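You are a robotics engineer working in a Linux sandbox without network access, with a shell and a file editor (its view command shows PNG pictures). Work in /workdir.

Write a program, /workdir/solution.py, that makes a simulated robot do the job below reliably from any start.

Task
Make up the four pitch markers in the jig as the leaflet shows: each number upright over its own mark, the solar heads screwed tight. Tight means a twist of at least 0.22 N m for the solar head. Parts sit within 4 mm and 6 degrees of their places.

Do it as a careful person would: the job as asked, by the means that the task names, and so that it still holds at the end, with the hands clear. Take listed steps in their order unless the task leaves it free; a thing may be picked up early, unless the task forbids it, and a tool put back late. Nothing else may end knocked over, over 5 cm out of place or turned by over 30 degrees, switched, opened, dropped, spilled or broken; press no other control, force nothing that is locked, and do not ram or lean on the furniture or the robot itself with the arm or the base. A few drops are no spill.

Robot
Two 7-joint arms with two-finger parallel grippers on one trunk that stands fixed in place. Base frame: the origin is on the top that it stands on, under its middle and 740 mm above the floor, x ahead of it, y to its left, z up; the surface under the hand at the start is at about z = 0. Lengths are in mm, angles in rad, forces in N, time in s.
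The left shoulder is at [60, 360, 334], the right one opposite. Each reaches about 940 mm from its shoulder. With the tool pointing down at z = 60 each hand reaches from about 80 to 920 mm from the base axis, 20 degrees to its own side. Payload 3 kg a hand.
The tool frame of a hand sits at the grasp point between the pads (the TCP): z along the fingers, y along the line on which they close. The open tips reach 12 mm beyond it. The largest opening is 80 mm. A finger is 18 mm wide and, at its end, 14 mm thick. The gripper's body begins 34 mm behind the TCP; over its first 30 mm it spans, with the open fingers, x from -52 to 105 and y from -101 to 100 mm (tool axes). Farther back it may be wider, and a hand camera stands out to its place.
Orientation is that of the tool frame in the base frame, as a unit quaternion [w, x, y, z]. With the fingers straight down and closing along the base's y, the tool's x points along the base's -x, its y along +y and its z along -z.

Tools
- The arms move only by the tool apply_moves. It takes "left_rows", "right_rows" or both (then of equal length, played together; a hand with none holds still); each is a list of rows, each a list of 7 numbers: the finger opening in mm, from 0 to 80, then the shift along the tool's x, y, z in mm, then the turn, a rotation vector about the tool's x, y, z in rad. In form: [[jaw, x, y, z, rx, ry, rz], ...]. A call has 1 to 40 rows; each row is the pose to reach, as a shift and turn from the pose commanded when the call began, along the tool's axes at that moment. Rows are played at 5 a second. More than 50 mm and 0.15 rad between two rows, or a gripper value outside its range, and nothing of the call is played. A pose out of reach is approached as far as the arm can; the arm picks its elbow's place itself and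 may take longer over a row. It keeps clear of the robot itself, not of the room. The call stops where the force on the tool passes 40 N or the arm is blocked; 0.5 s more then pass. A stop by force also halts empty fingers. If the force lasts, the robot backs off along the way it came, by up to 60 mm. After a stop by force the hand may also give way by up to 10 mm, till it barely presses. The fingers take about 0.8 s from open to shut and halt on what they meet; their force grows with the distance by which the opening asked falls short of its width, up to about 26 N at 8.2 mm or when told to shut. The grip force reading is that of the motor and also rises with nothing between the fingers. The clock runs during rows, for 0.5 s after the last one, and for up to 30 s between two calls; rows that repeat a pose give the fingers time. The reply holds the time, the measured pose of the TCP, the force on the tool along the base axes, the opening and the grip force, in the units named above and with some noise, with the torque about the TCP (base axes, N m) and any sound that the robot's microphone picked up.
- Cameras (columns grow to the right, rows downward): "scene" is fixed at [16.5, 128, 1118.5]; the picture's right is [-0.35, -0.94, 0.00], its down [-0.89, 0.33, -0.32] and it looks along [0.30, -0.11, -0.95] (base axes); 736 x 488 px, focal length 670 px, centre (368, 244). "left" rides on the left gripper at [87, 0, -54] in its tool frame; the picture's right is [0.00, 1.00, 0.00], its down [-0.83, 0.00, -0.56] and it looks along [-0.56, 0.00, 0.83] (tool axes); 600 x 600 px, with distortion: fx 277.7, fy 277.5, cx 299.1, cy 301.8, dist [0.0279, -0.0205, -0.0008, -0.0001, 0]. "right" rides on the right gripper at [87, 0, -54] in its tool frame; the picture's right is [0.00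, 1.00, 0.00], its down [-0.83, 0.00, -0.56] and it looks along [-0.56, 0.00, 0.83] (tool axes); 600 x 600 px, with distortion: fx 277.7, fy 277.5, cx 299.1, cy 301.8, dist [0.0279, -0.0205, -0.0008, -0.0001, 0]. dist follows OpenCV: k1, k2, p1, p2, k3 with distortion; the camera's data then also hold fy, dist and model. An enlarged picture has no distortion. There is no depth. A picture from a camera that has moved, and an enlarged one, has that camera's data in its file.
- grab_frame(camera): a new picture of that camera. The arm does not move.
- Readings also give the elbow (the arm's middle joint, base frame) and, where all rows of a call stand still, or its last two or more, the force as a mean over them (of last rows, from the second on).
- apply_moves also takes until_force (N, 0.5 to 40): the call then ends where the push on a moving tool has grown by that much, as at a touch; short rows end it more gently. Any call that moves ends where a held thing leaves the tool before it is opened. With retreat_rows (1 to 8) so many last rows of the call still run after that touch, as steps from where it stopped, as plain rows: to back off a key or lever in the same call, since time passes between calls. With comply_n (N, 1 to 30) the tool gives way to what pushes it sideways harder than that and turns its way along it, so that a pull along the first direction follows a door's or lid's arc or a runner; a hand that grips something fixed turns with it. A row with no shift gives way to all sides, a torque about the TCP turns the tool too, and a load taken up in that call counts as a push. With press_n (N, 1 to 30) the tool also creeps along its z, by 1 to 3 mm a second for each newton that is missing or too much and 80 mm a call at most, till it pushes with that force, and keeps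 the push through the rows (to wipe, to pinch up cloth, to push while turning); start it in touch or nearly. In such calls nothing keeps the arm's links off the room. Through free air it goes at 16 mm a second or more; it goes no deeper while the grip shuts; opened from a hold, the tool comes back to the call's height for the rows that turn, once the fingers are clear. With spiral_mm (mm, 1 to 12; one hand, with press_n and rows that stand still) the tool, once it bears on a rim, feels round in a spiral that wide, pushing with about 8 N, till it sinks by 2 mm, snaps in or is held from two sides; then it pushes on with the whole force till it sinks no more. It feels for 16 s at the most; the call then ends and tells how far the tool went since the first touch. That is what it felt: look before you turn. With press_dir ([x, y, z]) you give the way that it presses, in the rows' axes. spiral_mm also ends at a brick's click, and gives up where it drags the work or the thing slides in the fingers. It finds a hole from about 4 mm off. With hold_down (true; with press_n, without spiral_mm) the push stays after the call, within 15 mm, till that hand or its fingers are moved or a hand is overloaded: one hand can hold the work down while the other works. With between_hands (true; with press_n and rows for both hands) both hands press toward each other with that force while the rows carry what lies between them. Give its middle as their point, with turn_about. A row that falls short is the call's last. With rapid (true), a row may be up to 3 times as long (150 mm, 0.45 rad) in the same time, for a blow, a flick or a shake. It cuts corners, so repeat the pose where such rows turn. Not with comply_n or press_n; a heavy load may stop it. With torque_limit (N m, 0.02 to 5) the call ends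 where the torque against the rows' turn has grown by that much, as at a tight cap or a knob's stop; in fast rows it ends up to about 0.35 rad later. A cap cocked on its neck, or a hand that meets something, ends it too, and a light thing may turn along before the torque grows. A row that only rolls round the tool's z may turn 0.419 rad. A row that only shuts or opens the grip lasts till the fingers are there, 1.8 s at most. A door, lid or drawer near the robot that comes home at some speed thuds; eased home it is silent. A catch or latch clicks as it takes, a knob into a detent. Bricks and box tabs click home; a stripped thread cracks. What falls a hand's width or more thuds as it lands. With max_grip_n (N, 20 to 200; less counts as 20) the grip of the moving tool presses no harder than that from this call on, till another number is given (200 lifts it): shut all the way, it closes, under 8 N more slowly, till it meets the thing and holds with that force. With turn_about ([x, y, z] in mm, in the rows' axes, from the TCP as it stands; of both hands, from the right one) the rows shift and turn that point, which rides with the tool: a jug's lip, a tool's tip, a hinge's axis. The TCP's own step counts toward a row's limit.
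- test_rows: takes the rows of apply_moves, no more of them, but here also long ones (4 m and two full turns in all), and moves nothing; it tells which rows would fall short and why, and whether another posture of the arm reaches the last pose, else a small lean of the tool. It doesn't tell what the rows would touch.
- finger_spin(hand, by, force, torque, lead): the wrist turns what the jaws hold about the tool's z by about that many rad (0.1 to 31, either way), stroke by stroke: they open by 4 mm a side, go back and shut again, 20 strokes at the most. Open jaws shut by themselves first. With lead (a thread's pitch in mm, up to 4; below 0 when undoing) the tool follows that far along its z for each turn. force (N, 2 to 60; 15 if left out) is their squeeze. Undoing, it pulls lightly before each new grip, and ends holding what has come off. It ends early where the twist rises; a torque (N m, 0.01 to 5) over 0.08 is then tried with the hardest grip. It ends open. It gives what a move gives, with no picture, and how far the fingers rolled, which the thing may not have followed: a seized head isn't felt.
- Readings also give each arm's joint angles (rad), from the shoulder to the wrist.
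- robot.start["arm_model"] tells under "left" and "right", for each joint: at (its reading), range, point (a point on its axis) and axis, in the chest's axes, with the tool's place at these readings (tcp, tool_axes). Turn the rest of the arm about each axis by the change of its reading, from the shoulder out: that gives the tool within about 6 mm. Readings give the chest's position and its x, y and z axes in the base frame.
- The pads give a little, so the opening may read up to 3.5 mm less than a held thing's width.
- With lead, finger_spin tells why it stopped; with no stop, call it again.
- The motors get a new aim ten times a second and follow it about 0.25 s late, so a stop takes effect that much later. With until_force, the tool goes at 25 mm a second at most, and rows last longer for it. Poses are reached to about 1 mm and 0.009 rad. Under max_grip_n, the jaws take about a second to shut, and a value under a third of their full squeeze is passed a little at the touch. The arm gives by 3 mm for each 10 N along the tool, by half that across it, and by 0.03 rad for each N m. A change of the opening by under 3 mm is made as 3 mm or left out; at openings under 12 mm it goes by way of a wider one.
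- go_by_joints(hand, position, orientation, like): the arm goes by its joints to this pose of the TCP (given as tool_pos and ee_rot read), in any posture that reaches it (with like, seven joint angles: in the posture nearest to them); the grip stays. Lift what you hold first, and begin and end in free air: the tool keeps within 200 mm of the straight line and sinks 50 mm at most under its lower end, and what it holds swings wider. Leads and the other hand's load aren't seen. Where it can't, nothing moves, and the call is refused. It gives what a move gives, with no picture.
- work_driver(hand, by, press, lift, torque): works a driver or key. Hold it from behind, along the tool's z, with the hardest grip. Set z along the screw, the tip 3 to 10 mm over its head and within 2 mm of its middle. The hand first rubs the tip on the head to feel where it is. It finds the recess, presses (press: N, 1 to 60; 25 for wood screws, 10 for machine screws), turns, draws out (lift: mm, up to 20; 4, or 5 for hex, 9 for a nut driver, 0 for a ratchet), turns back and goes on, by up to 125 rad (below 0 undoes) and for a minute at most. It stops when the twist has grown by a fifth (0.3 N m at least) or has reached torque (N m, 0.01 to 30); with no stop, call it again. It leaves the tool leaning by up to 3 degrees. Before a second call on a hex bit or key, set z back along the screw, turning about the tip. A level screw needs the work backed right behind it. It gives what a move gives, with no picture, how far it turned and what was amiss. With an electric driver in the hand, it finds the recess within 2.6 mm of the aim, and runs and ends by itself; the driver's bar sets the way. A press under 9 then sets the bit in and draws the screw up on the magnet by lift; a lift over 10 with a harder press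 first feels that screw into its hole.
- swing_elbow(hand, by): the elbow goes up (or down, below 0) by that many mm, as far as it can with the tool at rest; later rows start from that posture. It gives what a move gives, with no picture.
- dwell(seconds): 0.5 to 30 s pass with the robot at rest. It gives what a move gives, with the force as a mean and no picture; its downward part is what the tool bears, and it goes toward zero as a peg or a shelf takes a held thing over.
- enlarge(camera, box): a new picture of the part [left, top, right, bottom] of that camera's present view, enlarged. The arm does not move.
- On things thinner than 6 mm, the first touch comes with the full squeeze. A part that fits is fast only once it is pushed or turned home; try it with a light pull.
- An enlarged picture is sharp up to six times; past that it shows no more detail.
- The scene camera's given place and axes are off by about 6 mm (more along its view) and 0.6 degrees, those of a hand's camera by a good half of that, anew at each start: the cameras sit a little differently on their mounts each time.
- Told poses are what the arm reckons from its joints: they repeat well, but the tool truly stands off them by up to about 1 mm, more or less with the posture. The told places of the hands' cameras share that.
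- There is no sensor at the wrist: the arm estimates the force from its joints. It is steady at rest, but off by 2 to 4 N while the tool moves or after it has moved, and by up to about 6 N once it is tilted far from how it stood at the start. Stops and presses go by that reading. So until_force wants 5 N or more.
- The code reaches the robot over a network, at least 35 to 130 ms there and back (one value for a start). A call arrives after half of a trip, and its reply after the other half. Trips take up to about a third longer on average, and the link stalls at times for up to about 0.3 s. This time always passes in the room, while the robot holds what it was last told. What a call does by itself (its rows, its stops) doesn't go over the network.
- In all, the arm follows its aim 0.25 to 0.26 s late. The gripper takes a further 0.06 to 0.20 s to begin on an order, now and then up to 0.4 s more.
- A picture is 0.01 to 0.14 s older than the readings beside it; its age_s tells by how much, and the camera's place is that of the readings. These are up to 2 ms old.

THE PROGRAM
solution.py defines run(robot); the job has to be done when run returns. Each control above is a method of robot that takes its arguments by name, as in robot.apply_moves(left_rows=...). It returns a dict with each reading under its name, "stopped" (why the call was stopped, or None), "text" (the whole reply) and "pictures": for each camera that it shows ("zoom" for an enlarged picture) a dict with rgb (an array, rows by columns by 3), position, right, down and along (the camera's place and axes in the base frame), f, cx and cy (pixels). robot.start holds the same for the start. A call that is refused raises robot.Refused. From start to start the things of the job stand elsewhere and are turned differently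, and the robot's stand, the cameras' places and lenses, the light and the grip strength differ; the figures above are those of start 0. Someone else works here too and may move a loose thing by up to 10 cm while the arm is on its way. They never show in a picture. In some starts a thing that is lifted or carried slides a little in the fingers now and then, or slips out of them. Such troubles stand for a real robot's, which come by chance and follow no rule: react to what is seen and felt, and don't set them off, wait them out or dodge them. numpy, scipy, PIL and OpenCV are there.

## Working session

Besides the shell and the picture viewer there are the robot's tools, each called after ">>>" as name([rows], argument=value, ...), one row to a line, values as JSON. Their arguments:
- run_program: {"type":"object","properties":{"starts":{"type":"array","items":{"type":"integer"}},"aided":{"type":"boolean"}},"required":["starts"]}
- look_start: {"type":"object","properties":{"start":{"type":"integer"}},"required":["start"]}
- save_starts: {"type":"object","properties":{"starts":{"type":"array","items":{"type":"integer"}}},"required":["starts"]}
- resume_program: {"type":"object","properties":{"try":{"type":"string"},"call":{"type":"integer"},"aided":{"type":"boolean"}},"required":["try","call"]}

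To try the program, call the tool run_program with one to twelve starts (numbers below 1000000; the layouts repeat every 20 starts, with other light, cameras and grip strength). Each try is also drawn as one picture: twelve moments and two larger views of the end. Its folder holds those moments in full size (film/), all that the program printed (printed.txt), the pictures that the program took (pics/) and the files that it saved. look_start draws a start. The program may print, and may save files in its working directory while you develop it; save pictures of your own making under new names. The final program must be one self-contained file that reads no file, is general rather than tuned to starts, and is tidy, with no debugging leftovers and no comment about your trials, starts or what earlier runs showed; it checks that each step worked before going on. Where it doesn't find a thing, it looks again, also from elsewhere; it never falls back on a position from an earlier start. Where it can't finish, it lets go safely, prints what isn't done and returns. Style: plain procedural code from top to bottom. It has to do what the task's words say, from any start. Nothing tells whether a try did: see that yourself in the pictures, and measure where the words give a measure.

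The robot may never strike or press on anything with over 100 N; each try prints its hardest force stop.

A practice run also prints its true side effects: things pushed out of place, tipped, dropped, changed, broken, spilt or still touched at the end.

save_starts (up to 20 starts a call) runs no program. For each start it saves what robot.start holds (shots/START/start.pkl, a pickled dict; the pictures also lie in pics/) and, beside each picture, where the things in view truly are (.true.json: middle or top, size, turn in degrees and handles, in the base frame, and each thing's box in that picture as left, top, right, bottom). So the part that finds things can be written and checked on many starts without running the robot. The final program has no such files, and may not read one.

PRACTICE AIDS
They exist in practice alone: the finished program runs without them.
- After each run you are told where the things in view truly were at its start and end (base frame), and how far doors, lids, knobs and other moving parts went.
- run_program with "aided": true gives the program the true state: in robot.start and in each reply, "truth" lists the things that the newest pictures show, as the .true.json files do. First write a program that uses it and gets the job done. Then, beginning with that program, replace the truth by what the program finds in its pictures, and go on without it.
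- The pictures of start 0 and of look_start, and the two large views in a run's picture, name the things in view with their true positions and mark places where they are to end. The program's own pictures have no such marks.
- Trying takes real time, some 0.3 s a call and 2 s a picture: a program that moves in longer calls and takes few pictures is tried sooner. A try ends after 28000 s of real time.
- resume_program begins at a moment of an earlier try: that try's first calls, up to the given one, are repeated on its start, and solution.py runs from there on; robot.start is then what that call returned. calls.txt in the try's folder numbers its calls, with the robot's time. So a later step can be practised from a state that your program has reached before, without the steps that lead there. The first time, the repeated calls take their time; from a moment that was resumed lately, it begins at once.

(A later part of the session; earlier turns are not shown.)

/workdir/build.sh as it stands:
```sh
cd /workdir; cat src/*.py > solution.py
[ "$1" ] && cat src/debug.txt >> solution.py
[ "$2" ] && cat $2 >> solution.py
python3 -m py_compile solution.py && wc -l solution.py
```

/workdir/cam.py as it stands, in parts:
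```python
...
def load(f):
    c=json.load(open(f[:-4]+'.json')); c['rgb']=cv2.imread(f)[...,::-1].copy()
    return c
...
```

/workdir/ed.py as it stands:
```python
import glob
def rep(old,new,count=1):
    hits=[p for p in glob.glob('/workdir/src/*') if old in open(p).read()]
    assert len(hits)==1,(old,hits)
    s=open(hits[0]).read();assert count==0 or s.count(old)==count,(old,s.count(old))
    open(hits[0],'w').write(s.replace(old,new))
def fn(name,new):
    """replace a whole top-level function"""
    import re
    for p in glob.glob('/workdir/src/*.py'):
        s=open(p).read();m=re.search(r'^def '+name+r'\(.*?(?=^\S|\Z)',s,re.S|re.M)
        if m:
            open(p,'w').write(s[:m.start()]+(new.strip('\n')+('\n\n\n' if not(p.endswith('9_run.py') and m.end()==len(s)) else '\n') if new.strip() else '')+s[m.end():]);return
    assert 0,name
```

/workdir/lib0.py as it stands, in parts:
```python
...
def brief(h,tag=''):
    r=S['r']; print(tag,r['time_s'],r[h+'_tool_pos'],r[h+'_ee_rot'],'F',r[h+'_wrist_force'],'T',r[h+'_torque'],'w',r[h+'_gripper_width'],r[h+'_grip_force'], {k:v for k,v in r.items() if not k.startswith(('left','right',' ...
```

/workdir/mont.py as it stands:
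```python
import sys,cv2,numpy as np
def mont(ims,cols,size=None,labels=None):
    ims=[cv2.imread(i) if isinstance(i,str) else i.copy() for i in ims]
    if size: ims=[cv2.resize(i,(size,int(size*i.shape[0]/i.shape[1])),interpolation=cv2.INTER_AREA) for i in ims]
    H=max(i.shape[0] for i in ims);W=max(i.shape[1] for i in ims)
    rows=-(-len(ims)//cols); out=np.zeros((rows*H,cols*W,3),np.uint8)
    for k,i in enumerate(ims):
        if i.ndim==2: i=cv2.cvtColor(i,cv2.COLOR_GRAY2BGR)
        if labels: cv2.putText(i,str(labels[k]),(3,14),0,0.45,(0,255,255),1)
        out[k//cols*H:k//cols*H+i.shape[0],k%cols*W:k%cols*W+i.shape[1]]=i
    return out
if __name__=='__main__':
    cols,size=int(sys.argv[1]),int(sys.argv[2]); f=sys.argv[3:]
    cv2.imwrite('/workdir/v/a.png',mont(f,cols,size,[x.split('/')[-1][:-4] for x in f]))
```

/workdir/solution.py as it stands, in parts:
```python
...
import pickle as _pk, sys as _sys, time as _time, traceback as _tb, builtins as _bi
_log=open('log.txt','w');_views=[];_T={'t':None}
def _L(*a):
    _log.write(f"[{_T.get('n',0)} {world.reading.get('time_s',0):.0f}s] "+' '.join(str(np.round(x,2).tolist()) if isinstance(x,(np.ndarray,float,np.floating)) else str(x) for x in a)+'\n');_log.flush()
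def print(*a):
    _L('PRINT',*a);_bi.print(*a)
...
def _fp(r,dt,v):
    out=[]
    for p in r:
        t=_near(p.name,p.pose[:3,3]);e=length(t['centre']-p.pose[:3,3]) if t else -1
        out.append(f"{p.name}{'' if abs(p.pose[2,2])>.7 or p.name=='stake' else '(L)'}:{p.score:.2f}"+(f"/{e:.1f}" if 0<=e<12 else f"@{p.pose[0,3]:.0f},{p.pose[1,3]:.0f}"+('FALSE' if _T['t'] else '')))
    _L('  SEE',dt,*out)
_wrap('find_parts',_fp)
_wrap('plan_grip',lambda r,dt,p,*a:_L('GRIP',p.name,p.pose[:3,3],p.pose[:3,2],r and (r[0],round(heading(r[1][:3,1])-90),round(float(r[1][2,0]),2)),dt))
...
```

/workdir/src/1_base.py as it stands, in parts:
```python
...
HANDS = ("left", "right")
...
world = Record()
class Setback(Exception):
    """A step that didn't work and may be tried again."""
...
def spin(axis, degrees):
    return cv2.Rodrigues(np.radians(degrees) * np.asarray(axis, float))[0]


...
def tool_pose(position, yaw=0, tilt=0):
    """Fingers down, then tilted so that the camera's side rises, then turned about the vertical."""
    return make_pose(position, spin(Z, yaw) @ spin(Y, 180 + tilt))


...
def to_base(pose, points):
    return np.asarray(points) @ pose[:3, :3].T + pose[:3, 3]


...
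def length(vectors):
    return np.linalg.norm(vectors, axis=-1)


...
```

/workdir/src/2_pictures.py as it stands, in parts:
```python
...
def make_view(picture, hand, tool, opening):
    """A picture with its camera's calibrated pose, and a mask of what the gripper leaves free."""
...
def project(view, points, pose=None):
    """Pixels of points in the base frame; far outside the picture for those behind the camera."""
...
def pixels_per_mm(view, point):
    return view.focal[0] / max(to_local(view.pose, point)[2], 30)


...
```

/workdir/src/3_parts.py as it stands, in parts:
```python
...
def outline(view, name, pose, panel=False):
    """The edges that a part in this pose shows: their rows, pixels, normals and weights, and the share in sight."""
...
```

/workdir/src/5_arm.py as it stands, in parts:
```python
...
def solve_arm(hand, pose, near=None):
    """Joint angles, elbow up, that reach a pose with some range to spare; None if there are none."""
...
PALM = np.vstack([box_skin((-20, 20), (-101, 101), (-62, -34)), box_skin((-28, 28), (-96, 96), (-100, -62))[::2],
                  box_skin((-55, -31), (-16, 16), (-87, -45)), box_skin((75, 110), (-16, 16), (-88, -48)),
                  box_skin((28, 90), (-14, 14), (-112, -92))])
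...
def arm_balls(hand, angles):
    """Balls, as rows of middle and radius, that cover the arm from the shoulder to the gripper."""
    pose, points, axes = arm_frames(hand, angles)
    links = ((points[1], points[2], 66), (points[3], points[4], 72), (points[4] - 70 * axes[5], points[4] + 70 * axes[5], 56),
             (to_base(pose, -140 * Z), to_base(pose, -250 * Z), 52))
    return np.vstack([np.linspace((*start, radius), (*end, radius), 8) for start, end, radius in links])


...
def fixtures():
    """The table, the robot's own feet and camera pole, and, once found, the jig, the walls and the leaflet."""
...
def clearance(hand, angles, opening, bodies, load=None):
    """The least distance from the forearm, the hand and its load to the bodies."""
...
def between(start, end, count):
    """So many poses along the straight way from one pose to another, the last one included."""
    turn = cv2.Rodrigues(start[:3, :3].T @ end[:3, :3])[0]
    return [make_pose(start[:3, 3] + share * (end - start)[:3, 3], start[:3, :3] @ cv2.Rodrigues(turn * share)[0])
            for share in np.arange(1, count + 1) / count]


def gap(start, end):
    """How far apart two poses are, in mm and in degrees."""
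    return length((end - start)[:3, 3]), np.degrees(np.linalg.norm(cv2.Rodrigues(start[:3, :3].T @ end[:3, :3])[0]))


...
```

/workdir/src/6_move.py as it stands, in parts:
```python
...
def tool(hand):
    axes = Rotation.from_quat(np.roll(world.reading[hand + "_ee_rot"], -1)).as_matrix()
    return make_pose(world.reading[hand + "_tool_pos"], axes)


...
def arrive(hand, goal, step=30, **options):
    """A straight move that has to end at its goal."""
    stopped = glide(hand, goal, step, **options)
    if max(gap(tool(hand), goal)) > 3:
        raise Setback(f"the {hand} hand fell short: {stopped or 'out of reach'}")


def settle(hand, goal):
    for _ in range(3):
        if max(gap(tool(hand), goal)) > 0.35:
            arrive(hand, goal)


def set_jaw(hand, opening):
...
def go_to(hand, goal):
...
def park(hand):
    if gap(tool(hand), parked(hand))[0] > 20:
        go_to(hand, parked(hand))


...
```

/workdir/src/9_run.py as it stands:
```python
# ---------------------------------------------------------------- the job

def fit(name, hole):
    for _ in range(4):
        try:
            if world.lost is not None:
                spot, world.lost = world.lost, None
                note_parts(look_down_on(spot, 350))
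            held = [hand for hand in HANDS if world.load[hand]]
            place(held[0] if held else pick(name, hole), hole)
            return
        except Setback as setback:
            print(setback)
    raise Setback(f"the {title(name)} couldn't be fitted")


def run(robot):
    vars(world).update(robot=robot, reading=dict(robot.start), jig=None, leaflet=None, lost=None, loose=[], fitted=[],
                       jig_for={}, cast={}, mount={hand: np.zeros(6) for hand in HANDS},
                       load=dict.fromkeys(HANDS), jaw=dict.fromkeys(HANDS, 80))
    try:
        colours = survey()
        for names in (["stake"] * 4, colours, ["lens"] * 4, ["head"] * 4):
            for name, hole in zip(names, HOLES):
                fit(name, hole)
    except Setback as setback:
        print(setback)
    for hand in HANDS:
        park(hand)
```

```bash
cd /workdir && grep -v survey runs/011_start0/log.txt | cut -c1-260
```

```text
[29 37s] CAL right 6 [-1.38, -1.6, 5.92] [-0.29, -0.08, 0.07] [374.33, -19.29, 50.02] 0.11 0.26
[50 67s] CAL left 6 [1.08, -3.16, 2.85] [-0.35, -0.07, -0.29] [373.72, -19.7, 50.05] 0.06 0.26
[50 67s]   SEE 1.61 green:0.91/0.6 yellow:0.79/1.4 blue:0.78/1.5 stake:0.86/0.8 stake:0.86/0.2 stake:0.85/0.3 lens:0.84/1.1 stake:0.83/0.6 head:0.61@-28,-89FALSE
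[50 67s]   SEE 1.2 red:0.96/0.1 green:0.93/0.6 lens:0.99/1.9 head:0.99/0.3 blue:0.78/0.6 lens:0.97/0.6 head:0.95/0.3 head:0.94/0.4 head:0.94/0.7 lens:0.86/0.7 lens:0.82/0.8 head:0.62@-28,87FALSE
[50 67s]   SEE 1.64 green:0.93/1.1 yellow:0.93/1.0 blue:0.82/0.8 lens:0.99/1.2 head:0.99/0.8 head:0.98/0.9 head:0.98/0.7 head:0.97/1.1 stake:0.96/1.7 lens:0.95/0.9 stake:0.94/0.6 lens:0.86/0.4 stake:0.85/0.8 stake:0.83/1.0
[50 67s]   SEE 1.83 blue:0.86/0.8 green:0.80/1.7 head:0.98/1.9 head:0.98/1.5 head:0.98/1.3 lens:0.94/1.2 yellow:0.74/0.6 stake:0.90/1.3 head:0.87/1.6 stake:0.86/2.0 stake:0.82/1.3 lens:0.64/1.3
[50 67s]   SEE 1.37 blue:0.82/0.2 lens:0.95/0.5 head:0.90/1.1 lens:0.88/0.3 head:0.76/1.8
[50 67s]   SEE 1.36 stake:0.88/1.5 stake:0.86/1.7 lens:0.85/0.1 head(L):0.62@438,234FALSE
[50 67s]   SEE 1.31 blue:0.95/0.5 head:0.99/1.4 head:0.99/1.6 head:0.97/1.7 lens:0.93/0.9 head:0.84/1.9 lens:0.79/1.5
[50 67s]   SEE 1.18 green:0.88/2.4 lens:1.00/0.6 head:0.94/1.2 head:0.83@262,-104FALSE stake:0.78/3.1
[50 67s]   SEE 1.36 green:0.89/1.7 head:0.98/1.5 head:0.96/1.9 blue:0.73/0.7 head:0.91/1.4 lens:0.91/0.5 head:0.77@264,-134FALSE
[50 67s]   SEE 1.78 blue:0.84/0.2 green:0.81/0.6 head:0.99/0.6 head:0.98/0.7 head:0.97/0.7 lens:0.95/0.3 yellow:0.74/0.8 stake:0.90/1.0 stake:0.90/0.8 head:0.87/1.7 stake:0.87/0.8 lens:0.67/0.4
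[50 67s]   SEE 1.29 blue:1.00/0.5 lens:0.94/0.1 head:0.66/1.5
[50 67s]   SEE 1.31 stake:0.88/1.1 stake:0.85/0.8 lens:0.85/0.8 head(L):0.60@437,233FALSE
[50 67s]   SEE 1.17 blue:0.93/0.5 head:0.99/0.4 head:0.99/0.5 head:0.98/0.5 lens:0.91/0.3 head:0.87/2.1 lens:0.62/0.5
[50 67s]   SEE 1.15 green:0.87/0.9 head:0.98/0.8 head:0.97/0.4 blue:0.76/0.9 head:0.94/0.3 lens:0.89/0.5 head:0.85@260,-133FALSE
[50 67s]   SEE 1.23 green:0.91/1.2 lens:1.00/0.5 head:0.95/0.3 head:0.87@262,-102FALSE stake:0.77/2.7
[50 67s] STEP stake 135
[50 67s] GRIP stake [407.23, 341.73, 28.0] [0.8, 0.6, -0.0] ('left', 37, 0.67) 0.07
[51 67s]   go_by pick/travel/go_to l [465.0, 183.8, 120.0] F [0.2, -0.7, 0.6] w 80.0  
[52 92s]   go_by pick/travel/go_to l [426.4, 355.6, 100.1] F [-0.6, -0.4, 0.9] w 80.0  
[54 96s]   SEE 1.2 stake:0.92/0.2 stake:0.90/0.1 stake:0.83/0.2 head(L):0.61@433,360FALSE
[55 96s]   apply pick/arrive/glide l [425.6, 356.0, 62.2] F [-0.5, 0.0, 1.1] w 29.9  {"left joints allow a turn about the tool's z of": [4.887, -1.92]}
[56 99s]   apply pick/arrive/glide l [425.9, 355.4, 29.7] F [0.1, -0.5, 1.9] w 29.9  {"left joints allow a turn about the tool's z of": [4.887, -2.269]}
[57 101s]   apply pick/set_jaw l [425.9, 355.4, 29.7] F [0.2, -0.6, 1.7] w 15.3  {"left joints allow a turn about the tool's z of": [4.887, -2.269]}
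[58 102s]   apply pick/arrive/glide l [425.5, 355.2, 99.4] F [0.0, -1.9, -0.6] w 15.3 held [-0.1, -0.4, -0.4] tilt 90 {"left joints allow a turn about the tool's z of": [4.014, -1.92]}
[59 104s]   apply place/travel/go_to/glide l [424.9, 355.0, 200.3] F [-0.1, -0.5, 0.0] w 15.3 held [0.6, -0.8, 0.0] tilt 90 {"left joints allow a turn about the tool's z of": [3.84, -1.745]}
[60 107s]   go_by place/travel/go_to l [372.9, 117.4, 199.4] F [-1.0, 0.9, 1.5] w 15.2 held [-0.7, 0.0, 0.3] tilt 0 
[61 111s]   apply place/travel/go_to/arrive/glide l [374.2, 116.7, 160.2] F [-0.3, -2.1, 1.4] w 15.2 held [0.4, -0.3, 0.4] tilt 0 {"left joints allow a turn about the tool's z of": [1.047, -4.538]}
[64 114s]   apply place/settle/arrive/glide l [373.4, 117.2, 159.5] F [-1.2, 0.4, 1.5] w 15.2 held [-0.5, 0.6, 0.3] tilt 0 {"left joints allow a turn about the tool's z of": [1.047, -4.538]}
[65 115s]   apply place/glide l [373.8, 116.6, 96.6] F [-0.4, -1.0, 1.3] w 15.2 held [0.0, 0.2, -0.1] tilt 0 {"left joints allow a turn about the tool's z of": [0.873, -4.712]}
[66 119s]   apply place/set_jaw l [373.7, 116.6, 96.6] F [-0.4, -1.0, 1.8] w 30.2  {"left joints allow a turn about the tool's z of": [0.873, -4.712]}
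[67 120s]   apply place/glide l [373.5, 153.5, 130.8] F [-0.6, 0.1, 0.9] w 30.2  {"left joints allow a turn about the tool's z of": [0.873, -4.538]}
[68 122s]   apply place/set_jaw l [373.8, 153.9, 130.5] F [-2.1, 0.3, 0.7] w 79.7  {"left joints allow a turn about the tool's z of": [0.873, -4.538]}
[70 125s] DONE stake 135 ([0.4, -0.3, -0.2], 180.0, 0)
[70 125s] STEP stake 45
[70 125s] GRIP stake [376.87, 381.03, 28.0] [0.8, 0.6, -0.0] None 0.01
[70 125s] GRIP stake [437.19, 301.15, 28.0] [0.8, 0.61, -0.0] None 0.01
[70 125s] GRIP stake [466.93, 263.51, 28.0] [0.8, 0.6, 0.0] ('left', 37, 0.67) 0.07
[71 125s]   apply pick/travel/go_to/glide l [373.6, 154.0, 140.3] F [0.7, -0.8, -0.5] w 79.7  {"left joints allow a turn about the tool's z of": [1.047, -4.538]}
[72 127s]   go_by pick/travel/go_to l [485.1, 277.9, 139.6] F [-1.5, -2.2, 1.4] w 79.7  
[73 131s]   apply pick/travel/go_to/arrive/glide l [486.5, 277.6, 100.5] F [0.2, 1.1, 2.4] w 79.7  {"left joints allow a turn about the tool's z of": [5.061, -1.745]}
[75 134s]   SEE 1.2 stake:0.93/0.9 stake:0.89/0.1 stake:0.79/0.6 head(L):0.61@493,281FALSE
[76 134s]   apply pick/arrive/glide l [485.9, 275.1, 61.3] F [-0.2, -0.3, 1.9] w 30.3  {"left joints allow a turn about the tool's z of": [5.061, -1.92]}
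[77 137s]   apply pick/arrive/glide l [485.6, 275.3, 30.3] F [-1.1, -0.1, 2.2] w 30.3  {"left joints allow a turn about the tool's z of": [4.887, -1.92]}
[78 139s]   apply pick/settle/arrive/glide l [486.5, 275.0, 29.4] F [-0.6, 0.0, 1.5] w 30.3  {"left joints allow a turn about the tool's z of": [4.887, -1.92]}
[79 140s]   apply pick/settle/arrive/glide l [485.4, 275.3, 30.5] F [0.1, -2.3, 0.2] w 30.3  {"left joints allow a turn about the tool's z of": [4.887, -1.92]}
[80 141s]   apply pick/settle/arrive/glide l [486.5, 274.9, 29.2] F [-1.1, 0.5, 2.2] w 30.3  {"left joints allow a turn about the tool's z of": [4.887, -1.92]}
[81 142s]   apply pick/set_jaw l [486.5, 275.0, 29.3] F [-1.1, 0.4, 2.5] w 15.3  {"left joints allow a turn about the tool's z of": [4.887, -1.92]}
[82 143s]   apply pick/arrive/glide l [485.6, 274.8, 99.9] F [-0.1, -0.2, -0.1] w 15.3 held [0.2, -1.0, -0.5] tilt 90 {"left joints allow a turn about the tool's z of": [5.061, -1.745]}
[83 145s]   apply place/travel/go_to/glide l [485.9, 275.6, 260.0] F [-0.8, -2.1, -1.1] w 15.3 held [0.2, -0.7, -0.3] tilt 90 {"left joints allow a turn about the tool's z of": [4.014, -1.571]}
[84 148s]   go_by place/travel/go_to l [374.5, 25.7, 259.8] F [1.1, 0.3, -0.8] w 15.3 held [-0.3, 0.2, 0.1] tilt 1 
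[85 153s]   apply place/travel/go_to/arrive/glide l [375.2, 26.2, 159.8] F [-1.8, -0.5, -0.2] w 15.3 held [-0.1, -0.3, -0.2] tilt 1 {"left joints allow a turn about the tool's z of": [0.873, -5.236]}
[88 156s]   apply place/settle/arrive/glide l [375.1, 26.3, 160.0] F [-1.7, -0.6, -0.2] w 15.3 held [0.2, -0.2, -0.1] tilt 1 {"left joints allow a turn about the tool's z of": [0.873, -5.236]}
[89 157s]   apply place/settle/arrive/glide l [375.0, 25.3, 160.0] F [0.8, -1.2, 1.1] w 15.3 held [-0.4, -0.1, 0.5] tilt 1 {"left joints allow a turn about the tool's z of": [0.873, -5.236]}
[90 158s]   apply place/settle/arrive/glide l [375.0, 25.5, 159.9] F [0.4, 0.1, 0.0] w 15.3 held [-0.5, -0.0, 0.5] tilt 1 {"left joints allow a turn about the tool's z of": [0.873, -5.236]}
[91 159s]   apply place/glide l [375.2, 25.8, 97.8] F [0.2, 0.3, -0.1] w 15.3 held [-0.1, 0.3, -0.2] tilt 1 {"left joints allow a turn about the tool's z of": [0.873, -5.236]}
[92 163s]   apply place/set_jaw l [375.1, 25.6, 97.0] F [0.0, 1.3, 0.5] w 30.3  {"left joints allow a turn about the tool's z of": [0.873, -5.236]}
[93 164s]   apply place/glide l [411.7, 26.3, 130.9] F [-0.9, -0.5, 0.1] w 30.3  {"left joints allow a turn about the tool's z of": [1.745, -5.061]}
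[94 166s]   apply place/set_jaw l [411.7, 26.2, 130.8] F [-0.8, -0.6, 0.1] w 80.0  {"left joints allow a turn about the tool's z of": [1.745, -5.061]}
[96 169s] DONE stake 45 ([0.3, -0.3, -0.1], 90.0, 0)
[96 169s] STEP stake -45
[96 169s] GRIP stake [437.02, 300.89, 28.0] [0.8, 0.6, -0.0] None 0.01
[96 169s] GRIP stake [376.46, 381.18, 28.0] [0.8, 0.6, -0.0] None 0.01
[96 169s] PRINT no stake can be reached
[96 169s] GRIP stake [437.02, 300.89, 28.0] [0.8, 0.6, -0.0] None 0.01
[96 169s] GRIP stake [376.46, 381.18, 28.0] [0.8, 0.6, -0.0] None 0.01
[96 169s] PRINT no stake can be reached
[96 169s] GRIP stake [437.02, 300.89, 28.0] [0.8, 0.6, -0.0] None 0.01
[96 169s] GRIP stake [376.46, 381.18, 28.0] [0.8, 0.6, -0.0] None 0.01
[96 169s] PRINT no stake can be reached
[96 169s] GRIP stake [437.02, 300.89, 28.0] [0.8, 0.6, -0.0] None 0.01
[96 169s] GRIP stake [376.46, 381.18, 28.0] [0.8, 0.6, -0.0] None 0.01
[96 169s] PRINT no stake can be reached
[96 169s] PRINT the stake couldn't be fitted
[97 169s]   go_by park/go_to l [482.5, 282.7, 322.1] F [-1.3, -0.7, 0.2] w 80.0  
[98 172s]   go_by park/go_to l [349.3, 490.3, 443.9] F [1.8, -0.5, 0.1] w 80.0  
[98 175s] END 28.9
```

```bash
cd /workdir && python3 - <<'EOF'
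from ed import *
rep("'truth','pictures')) and v}","'truth','pictures')) and v and 'joints allow' not in x}")
rep("    _L('  SEE',dt,*out)\n","    _L('  SEE',*out)\n    if _FILTER: r[:]=[p for p,o in zip(r,out) if 'FALSE' not in o]\n")
rep("_log=open(","_FILTER=True\n_log=open(")
fn('settle','''
def settle(hand, goal):
    for _ in range(3):
        if max(gap(tool(hand), goal)) > 0.8:
            arrive(hand, between(tool(hand), goal, 4)[2])
''')
EOF
./build.sh debug
```

```text
1151 solution.py
```

>>> run_program(starts=[0,1,2,3], aided=true)

```text
start 0: the program ran to its end; ended at 232 s after 118 calls; force stops 0; side effects: wm stake2 is still touched; picture: runs/012_start0/film.png
truly, at the start (base frame, mm): marker stake middle [377.0, 381.0, 28.0], turned -53.0 degrees; green number sleeve middle [532.0, 0.0, 25.0], turned 60.0 degrees; marker lens middle [323.0, -391.0, 14.0], turned -91.0 degrees; marker stake middle [407.0, 341.0, 28.0], turned -53.0 degrees; blue number sleeve middle [293.0, -103.0, 25.0], turned -79.0 degrees; marker lens middle [468.0, -73.0, 14.0], turned 126.0 degrees; marker stake middle [437.0, 301.0, 28.0], turned -53.0 degrees; red number sleeve middle [322.0, -519.0, 25.0], turned 80.0 degrees; marker lens middle [229.0, -315.0, 14.0], turned -81.0 degrees; marker stake middle [468.0, 261.0, 28.0], turned -53.0 degrees; yellow number sleeve middle [155.0, 221.0, 25.0], turned -131.0 degrees; marker lens middle [573.0, -239.0, 14.0], turned 72.0 degrees; solar head middle [276.0, -199.0, 9.0], turned 90.0 degrees; solar head middle [452.0, -211.0, 9.0], turned -128.0 degrees; solar head middle [428.0, -326.0, 9.0], turned 99.0 degrees; solar head middle [514.0, -392.0, 9.0], turned 24.0 degrees
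truly, at the end (base frame, mm): marker stake middle [374.0, 25.0, 73.0], turned 90.0 degrees; green number sleeve middle [532.0, 0.0, 25.0], turned 60.0 degrees; marker lens middle [323.0, -391.0, 14.0], turned -91.0 degrees; marker stake middle [374.0, 115.0, 73.0], turned 180.0 degrees; blue number sleeve middle [293.0, -103.0, 25.0], turned -79.0 degrees; marker lens middle [468.0, -73.0, 14.0], turned 126.0 degrees; marker stake middle [333.0, 482.0, 429.0], turned -65.0 degrees; red number sleeve middle [322.0, -519.0, 25.0], turned 80.0 degrees; marker lens middle [229.0, -315.0, 14.0], turned -81.0 degrees; marker stake middle [374.0, -65.0, 73.0], turned 90.0 degrees; yellow number sleeve middle [155.0, 221.0, 25.0], turned -131.0 degrees; marker lens middle [573.0, -239.0, 14.0], turned 72.0 degrees; solar head middle [276.0, -199.0, 9.0], turned 90.0 degrees; solar head middle [452.0, -211.0, 9.0], turned -128.0 degrees; solar head middle [428.0, -326.0, 9.0], turned 99.0 degrees; solar head middle [514.0, -392.0, 9.0], turned 24.0 degrees
the left arm has no free way
the left arm has no free way
the left arm has no free way
the left arm has no free way
the stake couldn't be fitted

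start 1: the program ran to its end; ended at 210 s after 115 calls; force stops 0; side effects: none; picture: runs/012_start1/film.png
truly, at the start (base frame, mm): marker stake middle [441.0, 352.0, 28.0], turned -70.0 degrees; green number sleeve middle [448.0, 64.0, 25.0], turned 34.0 degrees; marker lens middle [528.0, -182.0, 14.0], turned -25.0 degrees; marker stake middle [458.0, 305.0, 28.0], turned -70.0 degrees; blue number sleeve middle [291.0, 54.0, 25.0], turned 152.0 degrees; marker lens middle [428.0, -446.0, 14.0], turned 132.0 degrees; marker stake middle [475.0, 258.0, 28.0], turned -70.0 degrees; red number sleeve middle [434.0, -275.0, 25.0], turned -93.0 degrees; marker lens middle [542.0, -68.0, 14.0], turned -95.0 degrees; marker stake middle [493.0, 211.0, 28.0], turned -70.0 degrees; yellow number sleeve middle [277.0, 234.0, 25.0], turned 124.0 degrees; marker lens middle [363.0, -350.0, 14.0], turned -55.0 degrees; solar head middle [267.0, -261.0, 9.0], turned 39.0 degrees; solar head middle [443.0, -71.0, 9.0], turned -57.0 degrees; solar head middle [514.0, -254.0, 9.0], turned -88.0 degrees; solar head middle [554.0, -343.0, 9.0], turned -45.0 degrees
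truly, at the end (base frame, mm): marker stake middle [374.0, 115.0, 73.0], turned -180.0 degrees; green number sleeve middle [448.0, 64.0, 25.0], turned 34.0 degrees; marker lens middle [528.0, -182.0, 14.0], turned -25.0 degrees; marker stake middle [374.0, 25.0, 73.0], turned 90.0 degrees; blue number sleeve middle [291.0, 54.0, 25.0], turned 152.0 degrees; marker lens middle [428.0, -446.0, 14.0], turned 132.0 degrees; marker stake middle [374.0, -65.0, 73.0], turned 90.0 degrees; red number sleeve middle [434.0, -275.0, 25.0], turned -93.0 degrees; marker lens middle [542.0, -68.0, 14.0], turned -95.0 degrees; marker stake middle [493.0, 211.0, 28.0], turned -70.0 degrees; yellow number sleeve middle [277.0, 234.0, 25.0], turned 124.0 degrees; marker lens middle [363.0, -350.0, 14.0], turned -55.0 degrees; solar head middle [267.0, -261.0, 9.0], turned 39.0 degrees; solar head middle [443.0, -71.0, 9.0], turned -57.0 degrees; solar head middle [514.0, -254.0, 9.0], turned -88.0 degrees; solar head middle [554.0, -343.0, 9.0], turned -45.0 degrees
no stake can be reached
no stake can be reached
no stake can be reached
no stake can be reached
the stake couldn't be fitted

start 2: the program ran to its end; ended at 272 s after 148 calls; force stops 0; side effects: none; picture: runs/012_start2/film.png
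truly, at the start (base frame, mm): marker stake middle [402.0, 499.0, 28.0], turned -90.0 degrees; green number sleeve middle [182.0, 238.0, 25.0], turned 128.0 degrees; marker lens middle [484.0, -160.0, 14.0], turned -27.0 degrees; marker stake middle [402.0, 449.0, 28.0], turned -90.0 degrees; blue number sleeve middle [267.0, 21.0, 25.0], turned -172.0 degrees; marker lens middle [655.0, -241.0, 14.0], turned -44.0 degrees; marker stake middle [401.0, 399.0, 28.0], turned -90.0 degrees; red number sleeve middle [164.0, 18.0, 25.0], turned -90.0 degrees; marker lens middle [550.0, -71.0, 14.0], turned 86.0 degrees; marker stake middle [401.0, 349.0, 28.0], turned -90.0 degrees; yellow number sleeve middle [268.0, -199.0, 25.0], turned -62.0 degrees; marker lens middle [425.0, 108.0, 14.0], turned -21.0 degrees; solar head middle [231.0, -371.0, 9.0], turned -83.0 degrees; solar head middle [530.0, 67.0, 9.0], turned 69.0 degrees; solar head middle [394.0, -161.0, 9.0], turned -128.0 degrees; solar head middle [495.0, -332.0, 9.0], turned -136.0 degrees
truly, at the end (base frame, mm): marker stake middle [374.0, 215.0, 73.0], turned 180.0 degrees; green number sleeve middle [182.0, 238.0, 25.0], turned 128.0 degrees; marker lens middle [484.0, -160.0, 14.0], turned -27.0 degrees; marker stake middle [374.0, -55.0, 73.0], turned 0.0 degrees; blue number sleeve middle [267.0, 21.0, 25.0], turned -172.0 degrees; marker lens middle [655.0, -241.0, 14.0], turned -44.0 degrees; marker stake middle [374.0, 35.0, 73.0], turned 90.0 degrees; red number sleeve middle [164.0, 18.0, 25.0], turned -90.0 degrees; marker lens middle [550.0, -71.0, 14.0], turned 86.0 degrees; marker stake middle [374.0, 125.0, 73.0], turned 90.0 degrees; yellow number sleeve middle [268.0, -199.0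, 25.0], turned -62.0 degrees; marker lens middle [425.0, 108.0, 14.0], turned -21.0 degrees; solar head middle [231.0, -371.0, 9.0], turned -83.0 degrees; solar head middle [530.0, 67.0, 9.0], turned 69.0 degrees; solar head middle [394.0, -161.0, 9.0], turned -128.0 degrees; solar head middle [495.0, -332.0, 9.0], turned -136.0 degrees
a move was refused: it found no way there; nothing moved
a move was refused: it found no way there; nothing moved
a move was refused: it found no way there; nothing moved
a move was refused: it found no way there; nothing moved
the sleeve 11 couldn't be fitted

start 3: the program ran to its end; ended at 558 s after 310 calls; force stops 0; side effects: wm head1 is still touched; picture: runs/012_start3/film.png
truly, at the start (base frame, mm): marker stake middle [386.0, 619.0, 28.0], turned -80.0 degrees; green number sleeve middle [469.0, 153.0, 25.0], turned -78.0 degrees; marker lens middle [271.0, -21.0, 14.0], turned 132.0 degrees; marker stake middle [395.0, 570.0, 28.0], turned -80.0 degrees; blue number sleeve middle [502.0, 225.0, 25.0], turned -81.0 degrees; marker lens middle [272.0, 135.0, 14.0], turned 36.0 degrees; marker stake middle [403.0, 521.0, 28.0], turned -80.0 degrees; red number sleeve middle [497.0, -60.0, 25.0], turned -160.0 degrees; marker lens middle [187.0, 13.0, 14.0], turned 81.0 degrees; marker stake middle [412.0, 471.0, 28.0], turned -80.0 degrees; yellow number sleeve middle [153.0, 548.0, 25.0], turned 121.0 degrees; marker lens middle [303.0, -91.0, 14.0], turned 177.0 degrees; solar head middle [187.0, -252.0, 9.0], turned 69.0 degrees; solar head middle [465.0, 58.0, 9.0], turned -158.0 degrees; solar head middle [349.0, -238.0, 9.0], turned -135.0 degrees; solar head middle [575.0, -283.0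, 9.0], turned -118.0 degrees
truly, at the end (base frame, mm): marker stake middle [374.0, 315.0, 73.0], turned -180.0 degrees; green number sleeve middle [374.0, 315.0, 80.0], turned -62.0 degrees; marker lens middle [374.0, 226.0, 119.0], turned 72.0 degrees; marker stake middle [374.0, 45.0, 73.0], turned 0.0 degrees; blue number sleeve middle [374.0, 226.0, 80.0], turned -67.0 degrees; marker lens middle [374.0, 46.0, 119.0], turned 21.0 degrees; marker stake middle [374.0, 135.0, 73.0], turned 0.0 degrees; red number sleeve middle [375.0, 135.0, 80.0], turned 171.0 degrees; marker lens middle [374.0, 135.0, 119.0], turned 36.0 degrees; marker stake middle [374.0, 225.0, 73.0], turned 90.0 degrees; yellow number sleeve middle [373.0, 46.0, 80.0], turned 106.0 degrees; marker lens middle [374.0, 314.0, 119.0], turned -124.0 degrees; solar head middle [187.0, -252.0, 9.0], turned 69.0 degrees; solar head middle [351.0, -491.0, 440.0], turned 28.0 degrees; solar head middle [349.0, -238.0, 9.0], turned -135.0 degrees; solar head middle [575.0, -283.0, 9.0], turned -118.0 degrees
the right arm has no free way
the right arm has no free way
the right arm has no free way
the right arm has no free way
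the head couldn't be fitted
```

```bash
cd /workdir; for n in 0 1 2 3; do echo == $n; grep -m1 -B5 PRINT runs/012_start$n/log.txt | cut -c1-200; done; grep -h DONE runs/012_start3/log.txt;  grep -h "CAL" runs/012_start*/log.txt; grep -h "stopped" runs/012*/log.txt | cut -c1-250
```

```text
== 0
[112 205s]   SEE stake:0.93/0.1
[113 205s]   apply pick/arrive/glide l [455.6, 315.9, 61.8] F [-0.6, -0.1, 1.5] w 30.2  
[114 208s]   apply pick/arrive/glide l [455.9, 315.4, 30.2] F [0.6, -0.1, 2.3] w 30.2  
[115 210s]   apply pick/set_jaw l [455.9, 315.4, 30.2] F [0.5, 0.1, 2.6] w 15.2  
[116 212s]   apply pick/arrive/glide l [456.4, 315.1, 99.2] F [1.0, -0.5, -1.9] w 15.2 held [0.7, -0.3, 0.6] tilt 90 
[116 213s] PRINT the left arm has no free way
== 1
[110 200s]   apply place/glide l [413.1, -65.3, 130.4] F [0.5, -0.8, -1.1] w 30.4  
[111 201s]   apply place/set_jaw l [413.0, -65.3, 130.2] F [0.4, -0.7, -1.0] w 80.1  
[113 204s] DONE stake -45 ([-0.1, 0.4, 0.0], 90.0, 0)
[113 204s] STEP stake -135
[113 204s] GRIP stake [492.44, 211.49, 28.0] [0.94, 0.34, -0.0] None 0.01
[113 204s] PRINT no stake can be reached
== 2
[139 254s]   go_by pick/travel/park/go_to l [499.8, 244.2, 371.5] F [-1.5, -1.6, 1.8] w 79.6  
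[140 257s]   go_by pick/travel/park/go_to l [350.0, 490.3, 444.0] F [-0.1, -1.1, 0.5] w 79.6  
[141 260s]   go_by pick/travel/go_to r [496.7, -282.2, 372.0] F [-1.4, -0.6, -0.3] w 79.9  
[142 263s]   go_by pick/travel/go_to r [449.8, 21.8, 259.5] F [-0.5, 0.4, -1.9] w 79.9  
[143 265s] REFUSED go_by_joints pick/travel/go_to it found no way there; nothing moved
[143 265s] PRINT a move was refused: it found no way there; nothing moved
== 3
[303 533s]   SEE head:0.76/2.6
[304 533s]   apply pick/arrive/glide r [467.3, 56.7, 45.3] F [0.0, 0.1, 0.9] w 68.1  
[305 535s]   apply pick/arrive/glide r [466.9, 56.3, 13.1] F [-0.5, 0.1, 1.6] w 68.1  
[306 538s]   apply pick/set_jaw r [466.9, 56.4, 13.2] F [-0.5, -0.1, 1.7] w 52.8  
[307 539s]   apply pick/arrive/glide r [466.5, 55.6, 83.8] F [0.1, -0.7, -1.4] w 52.8 held [-3.0, -0.0, -0.4] tilt 0 
[307 541s] PRINT the right arm has no free way
[75 142s] DONE stake 135 ([0.1, -0.3, 0.1], 180.0, 0)
[93 176s] DONE stake 45 ([0.1, -0.3, 0.1], 90.0, 0)
[114 214s] DONE stake -45 ([-0.0, -0.3, 0.2], 0.0, 0)
[136 253s] DONE stake -135 ([-0.1, -0.3, 0.2], 0.0, 0)
[156 292s] DONE green 135 ([0.1, -0.3, 0.1], -62.0, 0)
[174 322s] DONE blue 45 ([0.1, -0.3, 0.1], -67.0, 0)
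[195 359s] DONE red -45 ([1.0, -0.3, 0.2], 171.0, 0)
[217 399s] DONE yellow -135 ([-1.1, -0.3, 0.2], 105.0, 0)
[238 431s] DONE lens 135 ([0.1, -1.3, 0.1], -124.0, 0)
[259 466s] DONE lens 45 ([0.0, 0.7, 0.1], 72.0, 0)
[278 494s] DONE lens -45 ([-0.0, -0.3, 0.2], 36.0, 0)
[298 524s] DONE lens -135 ([-0.1, 0.7, 0.2], 21.0, 0)
[29 36s] CAL right 6 [-1.26, -1.84, 6.06] [-0.35, -0.08, 0.09] [374.31, -19.36, 50.02] 0.11 0.26
[50 66s] CAL left 6 [1.12, -3.37, 3.12] [-0.4, -0.07, -0.3] [373.64, -19.61, 50.05] 0.07 0.26
[34 46s] CAL right 6 [-2.86, -0.1, -5.37] [0.03, 0.2, 0.21] [374.19, -20.19, 50.0] -0.09 0.49
[55 76s] CAL left 6 [0.73, 2.52, -0.04] [0.22, -0.08, 0.05] [374.08, -20.42, 49.99] -0.03 0.28
[35 51s] CAL right 6 [-2.6, 1.77, 4.59] [0.15, -0.13, 0.07] [373.64, 79.59, 50.0] -0.06 0.48
[56 82s] CAL left 6 [-1.16, 1.36, -0.1] [0.08, 0.03, -0.16] [373.71, 80.16, 49.99] -0.03 0.69
[35 51s] CAL right 6 [-3.58, 1.65, 1.59] [-0.47, 0.03, -0.01] [373.98, 179.85, 49.99] -0.18 0.53
[56 83s] CAL left 6 [-0.55, -2.87, -2.24] [0.04, 0.66, -0.22] [373.97, 180.35, 49.84] 0.04 0.5
[69 124s]   apply place/glide l [374.4, 116.3, 96.7] F [-0.1, -2.7, 1.1] w 15.4 held [0.5, -0.1, -0.3] tilt 0 {'stopped': "stopped in row 17 (left hand): the force on the tool changed by as much as was asked; the commanded pose now lies on the row's 
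```

```bash
cd /workdir && cat > x1.py <<'EOF'
def survey():
    park('left');park('right');out=[]
    def probe(hand,poses,tag):
        st=tool(hand);rows=[[58,*p[:3,3],*cv2.Rodrigues(p[:3,:3])[0][:,0]] for p in [np.linalg.inv(st)@q for q in poses]]
        try: r=world.robot.test_rows(**{hand+'_rows':np.array(rows).tolist()})['text']
        except world.robot.Refused as e: r='REFUSED '+str(e)
        out.append((hand,tag,poses,r))
    go_to('right',tool_pose((400,0,250),45))
    for ang in (-75,-45,-15):
        for yaw in (-30,20,70,120,170,220):
            d=spin(Z,ang)[:,0]
            probe('right',[tool_pose((60,360,46)+d*r,yaw) for r in range(330,100,-6)],('other',ang,yaw))
    for ang in (-30,0,40):
        for yaw in (-20,30,80,130,180,230):
            d=spin(Z,ang)[:,0]
            probe('right',[tool_pose((0,0,20)+d*r,yaw) for r in range(300,70,-6)],('pole',ang,yaw))
    go_to('right',tool_pose((450,-360,250),0))
    for ang in (0,60,-70):
        for z in (20,110):
            for yaw,tilt in ((0,0),(0,15),(0,30),(0,42),(0,-48),(180,0),(180,-15),(180,-30),(90,0),(45,30)):
                d=spin(Z,ang)[:,0]
                probe('right',[tool_pose((60,-360,z)+d*r,yaw+ang,tilt) for r in (range(350,120,-6) if tilt>-40 else range(600,370,-6))],('own',ang,z,yaw,tilt))
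    _pk.dump(out,open('probe.pkl','wb'));raise Setback('x')
EOF
./build.sh debug x1.py
```

```text
1174 solution.py
```

>>> run_program(starts=[0], aided=true)

```text
start 0: the program ran to its end; ended at 25 s after 102 calls; force stops 0; side effects: none; picture: runs/013_start0/film.png
truly, at the start (base frame, mm): marker stake middle [377.0, 381.0, 28.0], turned -53.0 degrees; green number sleeve middle [532.0, 0.0, 25.0], turned 60.0 degrees; marker lens middle [323.0, -391.0, 14.0], turned -91.0 degrees; marker stake middle [407.0, 341.0, 28.0], turned -53.0 degrees; blue number sleeve middle [293.0, -103.0, 25.0], turned -79.0 degrees; marker lens middle [468.0, -73.0, 14.0], turned 126.0 degrees; marker stake middle [437.0, 301.0, 28.0], turned -53.0 degrees; red number sleeve middle [322.0, -519.0, 25.0], turned 80.0 degrees; marker lens middle [229.0, -315.0, 14.0], turned -81.0 degrees; marker stake middle [468.0, 261.0, 28.0], turned -53.0 degrees; yellow number sleeve middle [155.0, 221.0, 25.0], turned -131.0 degrees; marker lens middle [573.0, -239.0, 14.0], turned 72.0 degrees; solar head middle [276.0, -199.0, 9.0], turned 90.0 degrees; solar head middle [452.0, -211.0, 9.0], turned -128.0 degrees; solar head middle [428.0, -326.0, 9.0], turned 99.0 degrees; solar head middle [514.0, -392.0, 9.0], turned 24.0 degrees
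truly, at the end (base frame, mm): marker stake middle [377.0, 381.0, 28.0], turned -53.0 degrees; green number sleeve middle [532.0, 0.0, 25.0], turned 60.0 degrees; marker lens middle [323.0, -391.0, 14.0], turned -91.0 degrees; marker stake middle [407.0, 341.0, 28.0], turned -53.0 degrees; blue number sleeve middle [293.0, -103.0, 25.0], turned -79.0 degrees; marker lens middle [468.0, -73.0, 14.0], turned 126.0 degrees; marker stake middle [437.0, 301.0, 28.0], turned -53.0 degrees; red number sleeve middle [322.0, -519.0, 25.0], turned 80.0 degrees; marker lens middle [229.0, -315.0, 14.0], turned -81.0 degrees; marker stake middle [468.0, 261.0, 28.0], turned -53.0 degrees; yellow number sleeve middle [155.0, 221.0, 25.0], turned -131.0 degrees; marker lens middle [573.0, -239.0, 14.0], turned 72.0 degrees; solar head middle [276.0, -199.0, 9.0], turned 90.0 degrees; solar head middle [452.0, -211.0, 9.0], turned -128.0 degrees; solar head middle [428.0, -326.0, 9.0], turned 99.0 degrees; solar head middle [514.0, -392.0, 9.0], turned 24.0 degrees
x
```

```bash
cd /workdir && python3 - <<'EOF'
import pickle,re
o=pickle.load(open('runs/013_start0/probe.pkl','rb'))
seen=set()
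for h,t,p,r in o:
    k=re.sub(r'[-\d\.]+','#',r);k=re.sub(r'(#, )+','',k)
    if k not in seen: seen.add(k);print(t,r[:420].replace('\n',' | '))
EOF
```

```text
('other', -75, -30) right hand would fall short: row 27, 28, 29, 30, 31, 32, 33, 34, 35, 36, 37, 38, 39 (row 27: the arm would meet the other arm; short by 6.0 mm and 0.0 rad; no clear posture reaches the last pose from here)
('other', -75, 20) right hand would fall short: row 23, 24, 25, 26, 27, 28, 29, 30, 31, 32, 33, 34, 35, 36, 37, 38, 39 (row 23: the arm would meet the robot's body; short by 8.0 mm and 0.0 rad; no clear posture reaches the last pose from here)
('pole', -30, -20) right hand would fall short: row 28, 29, 30, 31, 32, 33, 34, 35, 36, 37, 38, 39 (row 28: the arm would meet the robot's body; short by 4.0 mm and 0.0 rad; no clear posture reaches the last pose from here; it does with the tool turned by [0.471, 0.227, 0.0] rad about the base axes)
('own', 0, 20, 0, -48) right hand would fall short: row 21, 22, 23, 24, 25, 26, 27, 28, 29, 30, 31, 32, 33, 34, 35, 36, 37, 38, 39 (row 21: joint 5 at its end (1 is at the shoulder); short by 7.0 mm and 0.0 rad; no clear posture reaches the last pose from here; it does with the tool turned by [-0.175, 0.0, -0.192] rad about the base axes)
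('own', 0, 20, 90, 0) right hand would fall short: row 25, 26, 27, 28, 29, 30, 31, 32, 33, 34, 35, 36, 37, 38, 39 (row 25: joint 4, 6 at its end (1 is at the shoulder); short by 6.0 mm and 0.0 rad; no clear posture reaches the last pose from here)
('own', 0, 110, 0, 42) every row is in reach
('own', -70, 20, 180, -30) right hand would fall short: row 35, 36, 37, 38, 39 (row 35: joint 4, 7 at its end (1 is at the shoulder); short by 4.0 mm and 0.0 rad; another posture of the arm reaches the last pose)
```

```bash
cd /workdir && cat > off.py <<'EOF'
import glob,pickle,time,sys,re,json
exec(''.join(open(f).read() for f in sorted(glob.glob('/workdir/src/*.py'))))
from mont import mont
S0=pickle.load(open('/workdir/shots/0/start.pkl','rb'))
vars(world).update(robot=Record(start=S0),reading=dict(S0),jig=None,leaflet=None,loose=[],fitted=[],load=dict.fromkeys(HANDS))
def nm(t): return t['name'].split()[0] if 'sleeve' in t['name'] else t['name'].split()[-1]
def records(d):
    with open(d+'/views.pkl','rb') as f:
        while True:
            try: r=pickle.load(f)
            except EOFError: return
            r['dir']=d;yield r
def load_view(r,keep=()):
    vars(world).update({k:v for k,v in r['world'].items() if k not in keep});p=dict(r['pic']);p['rgb']=cv2.imdecode(p['jpg'],1)
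    return make_view(p,r['hand'],r['tool'],r['opening'])
def crop(v,p,name,pose,txt,S=150,mm=None):
    im=(255*(v.rgb[...,::-1]/255)**0.6).astype(np.uint8);u=project(v,p);r=pixels_per_mm(v,p)*(mm or (90 if name=='stake' else 50));k=S/2/r
    im=cv2.warpAffine(im,np.array([[k,0,S/2-k*u[0]],[0,k,S/2-k*u[1]]]),(S,S))
    if pose is not None:
        _,px,_,w=outline(v,name,pose)
        for q in px[w>0]: cv2.circle(im,tuple(((q-u)*k+S/2).round().astype(int)),0,(0,255,0))
    for i,t in enumerate(txt.split('\n')): cv2.putText(im,t,(1,10+11*i),0,0.36,(0,255,255))
    return im
EOF
cat > t6.py <<'EOF'
from off import *
for h,t,P,r in pickle.load(open('runs/013_start0/probe.pkl','rb')):
    m=re.search(r'\(row (\d+): (.*?); short by ([\d.]+)',r)
    ok=[solve_arm(h,p) is not None for p in P];my=ok.index(False) if False in ok else 39
    if not m: continue
    k=int(m[1])-1
    if k>=my: continue
    q=solve_arm(h,P[k]);c={'other':(60,360),'pole':(0,0),'own':(60,-360)}[t[0]]
    F=fixtures();B=arm_balls(h,q)[7:]
    cl=[round(clearance(h,q,58,[b])) for b in F[1:]]
    pts=to_base(P[k],PALM)
    print(t,k,my,m[2][-9:],m[3],'r',round(length(P[k][:2,3]-c)),'palm',round(length(pts[:,:2]-c).min()),'balls',round((length(B[:,:2]-c)-B[:,3]).min()),min(cl))
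EOF
python3 t6.py
```

```text
('other', -75, -30) 26 31 other arm 6.0 r 174 palm 99 balls 122 21
('other', -75, 20) 22 39 ot's body 8.0 r 198 palm 96 balls 146 14
('other', -75, 70) 26 39 other arm 6.0 r 174 palm 115 balls 122 28
('other', -75, 120) 26 39 other arm 6.0 r 174 palm 117 balls 122 30
('other', -75, 170) 23 39 ot's body 6.0 r 192 palm 94 balls 140 17
('other', -75, 220) 23 39 ot's body 5.0 r 192 palm 94 balls 140 17
('other', -45, -30) 21 39 ot's body 7.0 r 204 palm 95 balls 152 17
('other', -45, 20) 23 39 ot's body 4.0 r 192 palm 94 balls 140 17
('other', -45, 70) 23 39 ot's body 5.0 r 192 palm 94 balls 140 17
('other', -45, 120) 28 39 other arm 5.0 r 162 palm 105 balls 110 27
('other', -45, 170) 28 39 other arm 4.0 r 162 palm 105 balls 110 27
('other', -45, 220) 22 39 ot's body 7.0 r 198 palm 96 balls 146 19
('other', -15, -30) 21 39 ot's body 5.0 r 204 palm 95 balls 101 17
('other', -15, 20) 25 39 ot's body 6.0 r 180 palm 95 balls 86 8
('other', -15, 70) 22 39 ot's body 8.0 r 198 palm 96 balls 97 18
('other', -15, 120) 27 39 ot's body 6.0 r 168 palm 94 balls 79 1
('other', -15, 170) 30 39 ot's body 5.0 r 150 palm 94 balls 69 -9
('other', -15, 220) 25 39 ot's body 5.0 r 180 palm 91 balls 86 8
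('pole', 0, -20) 30 39 ot's body 8.0 r 120 palm 25 balls 28 -42
('pole', 0, 30) 36 39 ot's body 6.0 r 84 palm 26 balls 28 -35
('pole', 0, 80) 29 39 ot's body 7.0 r 126 palm 23 balls 29 -53
('pole', 0, 130) 35 39 ot's body 8.0 r 90 palm 30 balls 27 -40
('pole', 0, 180) 37 39 ot's body 7.0 r 78 palm 23 balls 26 -52
('pole', 0, 230) 0 39 ot's body 22.0 r 300 palm 212 balls 140 40
('pole', 40, -20) 25 39 ot's body 4.0 r 150 palm 58 balls -17 -31
('pole', 40, 30) 27 39 ot's body 5.0 r 138 palm 27 balls -28 -41
('pole', 40, 80) 37 39 ot's body 7.0 r 78 palm 32 balls -17 -54
('pole', 40, 130) 28 39 ot's body 5.0 r 132 palm 31 balls -33 -46
('pole', 40, 180) 37 39 ot's body 5.0 r 78 palm 32 balls -17 -54
('pole', 40, 230) 0 39 ot's body 80.0 r 300 palm 243 balls 91 40
('own', 0, 20, 0, 42) 36 37 ot's body 6.0 r 134 palm 84 balls 7 6
('own', 60, 20, 0, 42) 35 37 ot's body 3.0 r 140 palm 90 balls 10 12
('own', 60, 20, 180, 0) 0 11 shoulder) 7.0 r 350 palm 295 balls 30 40
('own', 60, 20, 180, -15) 0 19 ot's body 44.0 r 350 palm 309 balls 32 40
('own', 60, 20, 180, -30) 0 28 ot's body 67.0 r 350 palm 325 balls 57 40
('own', 60, 110, 180, 0) 0 6 ot's body 21.0 r 350 palm 295 balls -45 40
('own', 60, 110, 180, -15) 0 15 ot's body 36.0 r 350 palm 309 balls -63 40
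('own', 60, 110, 180, -30) 0 25 ot's body 58.0 r 350 palm 325 balls -22 40
```

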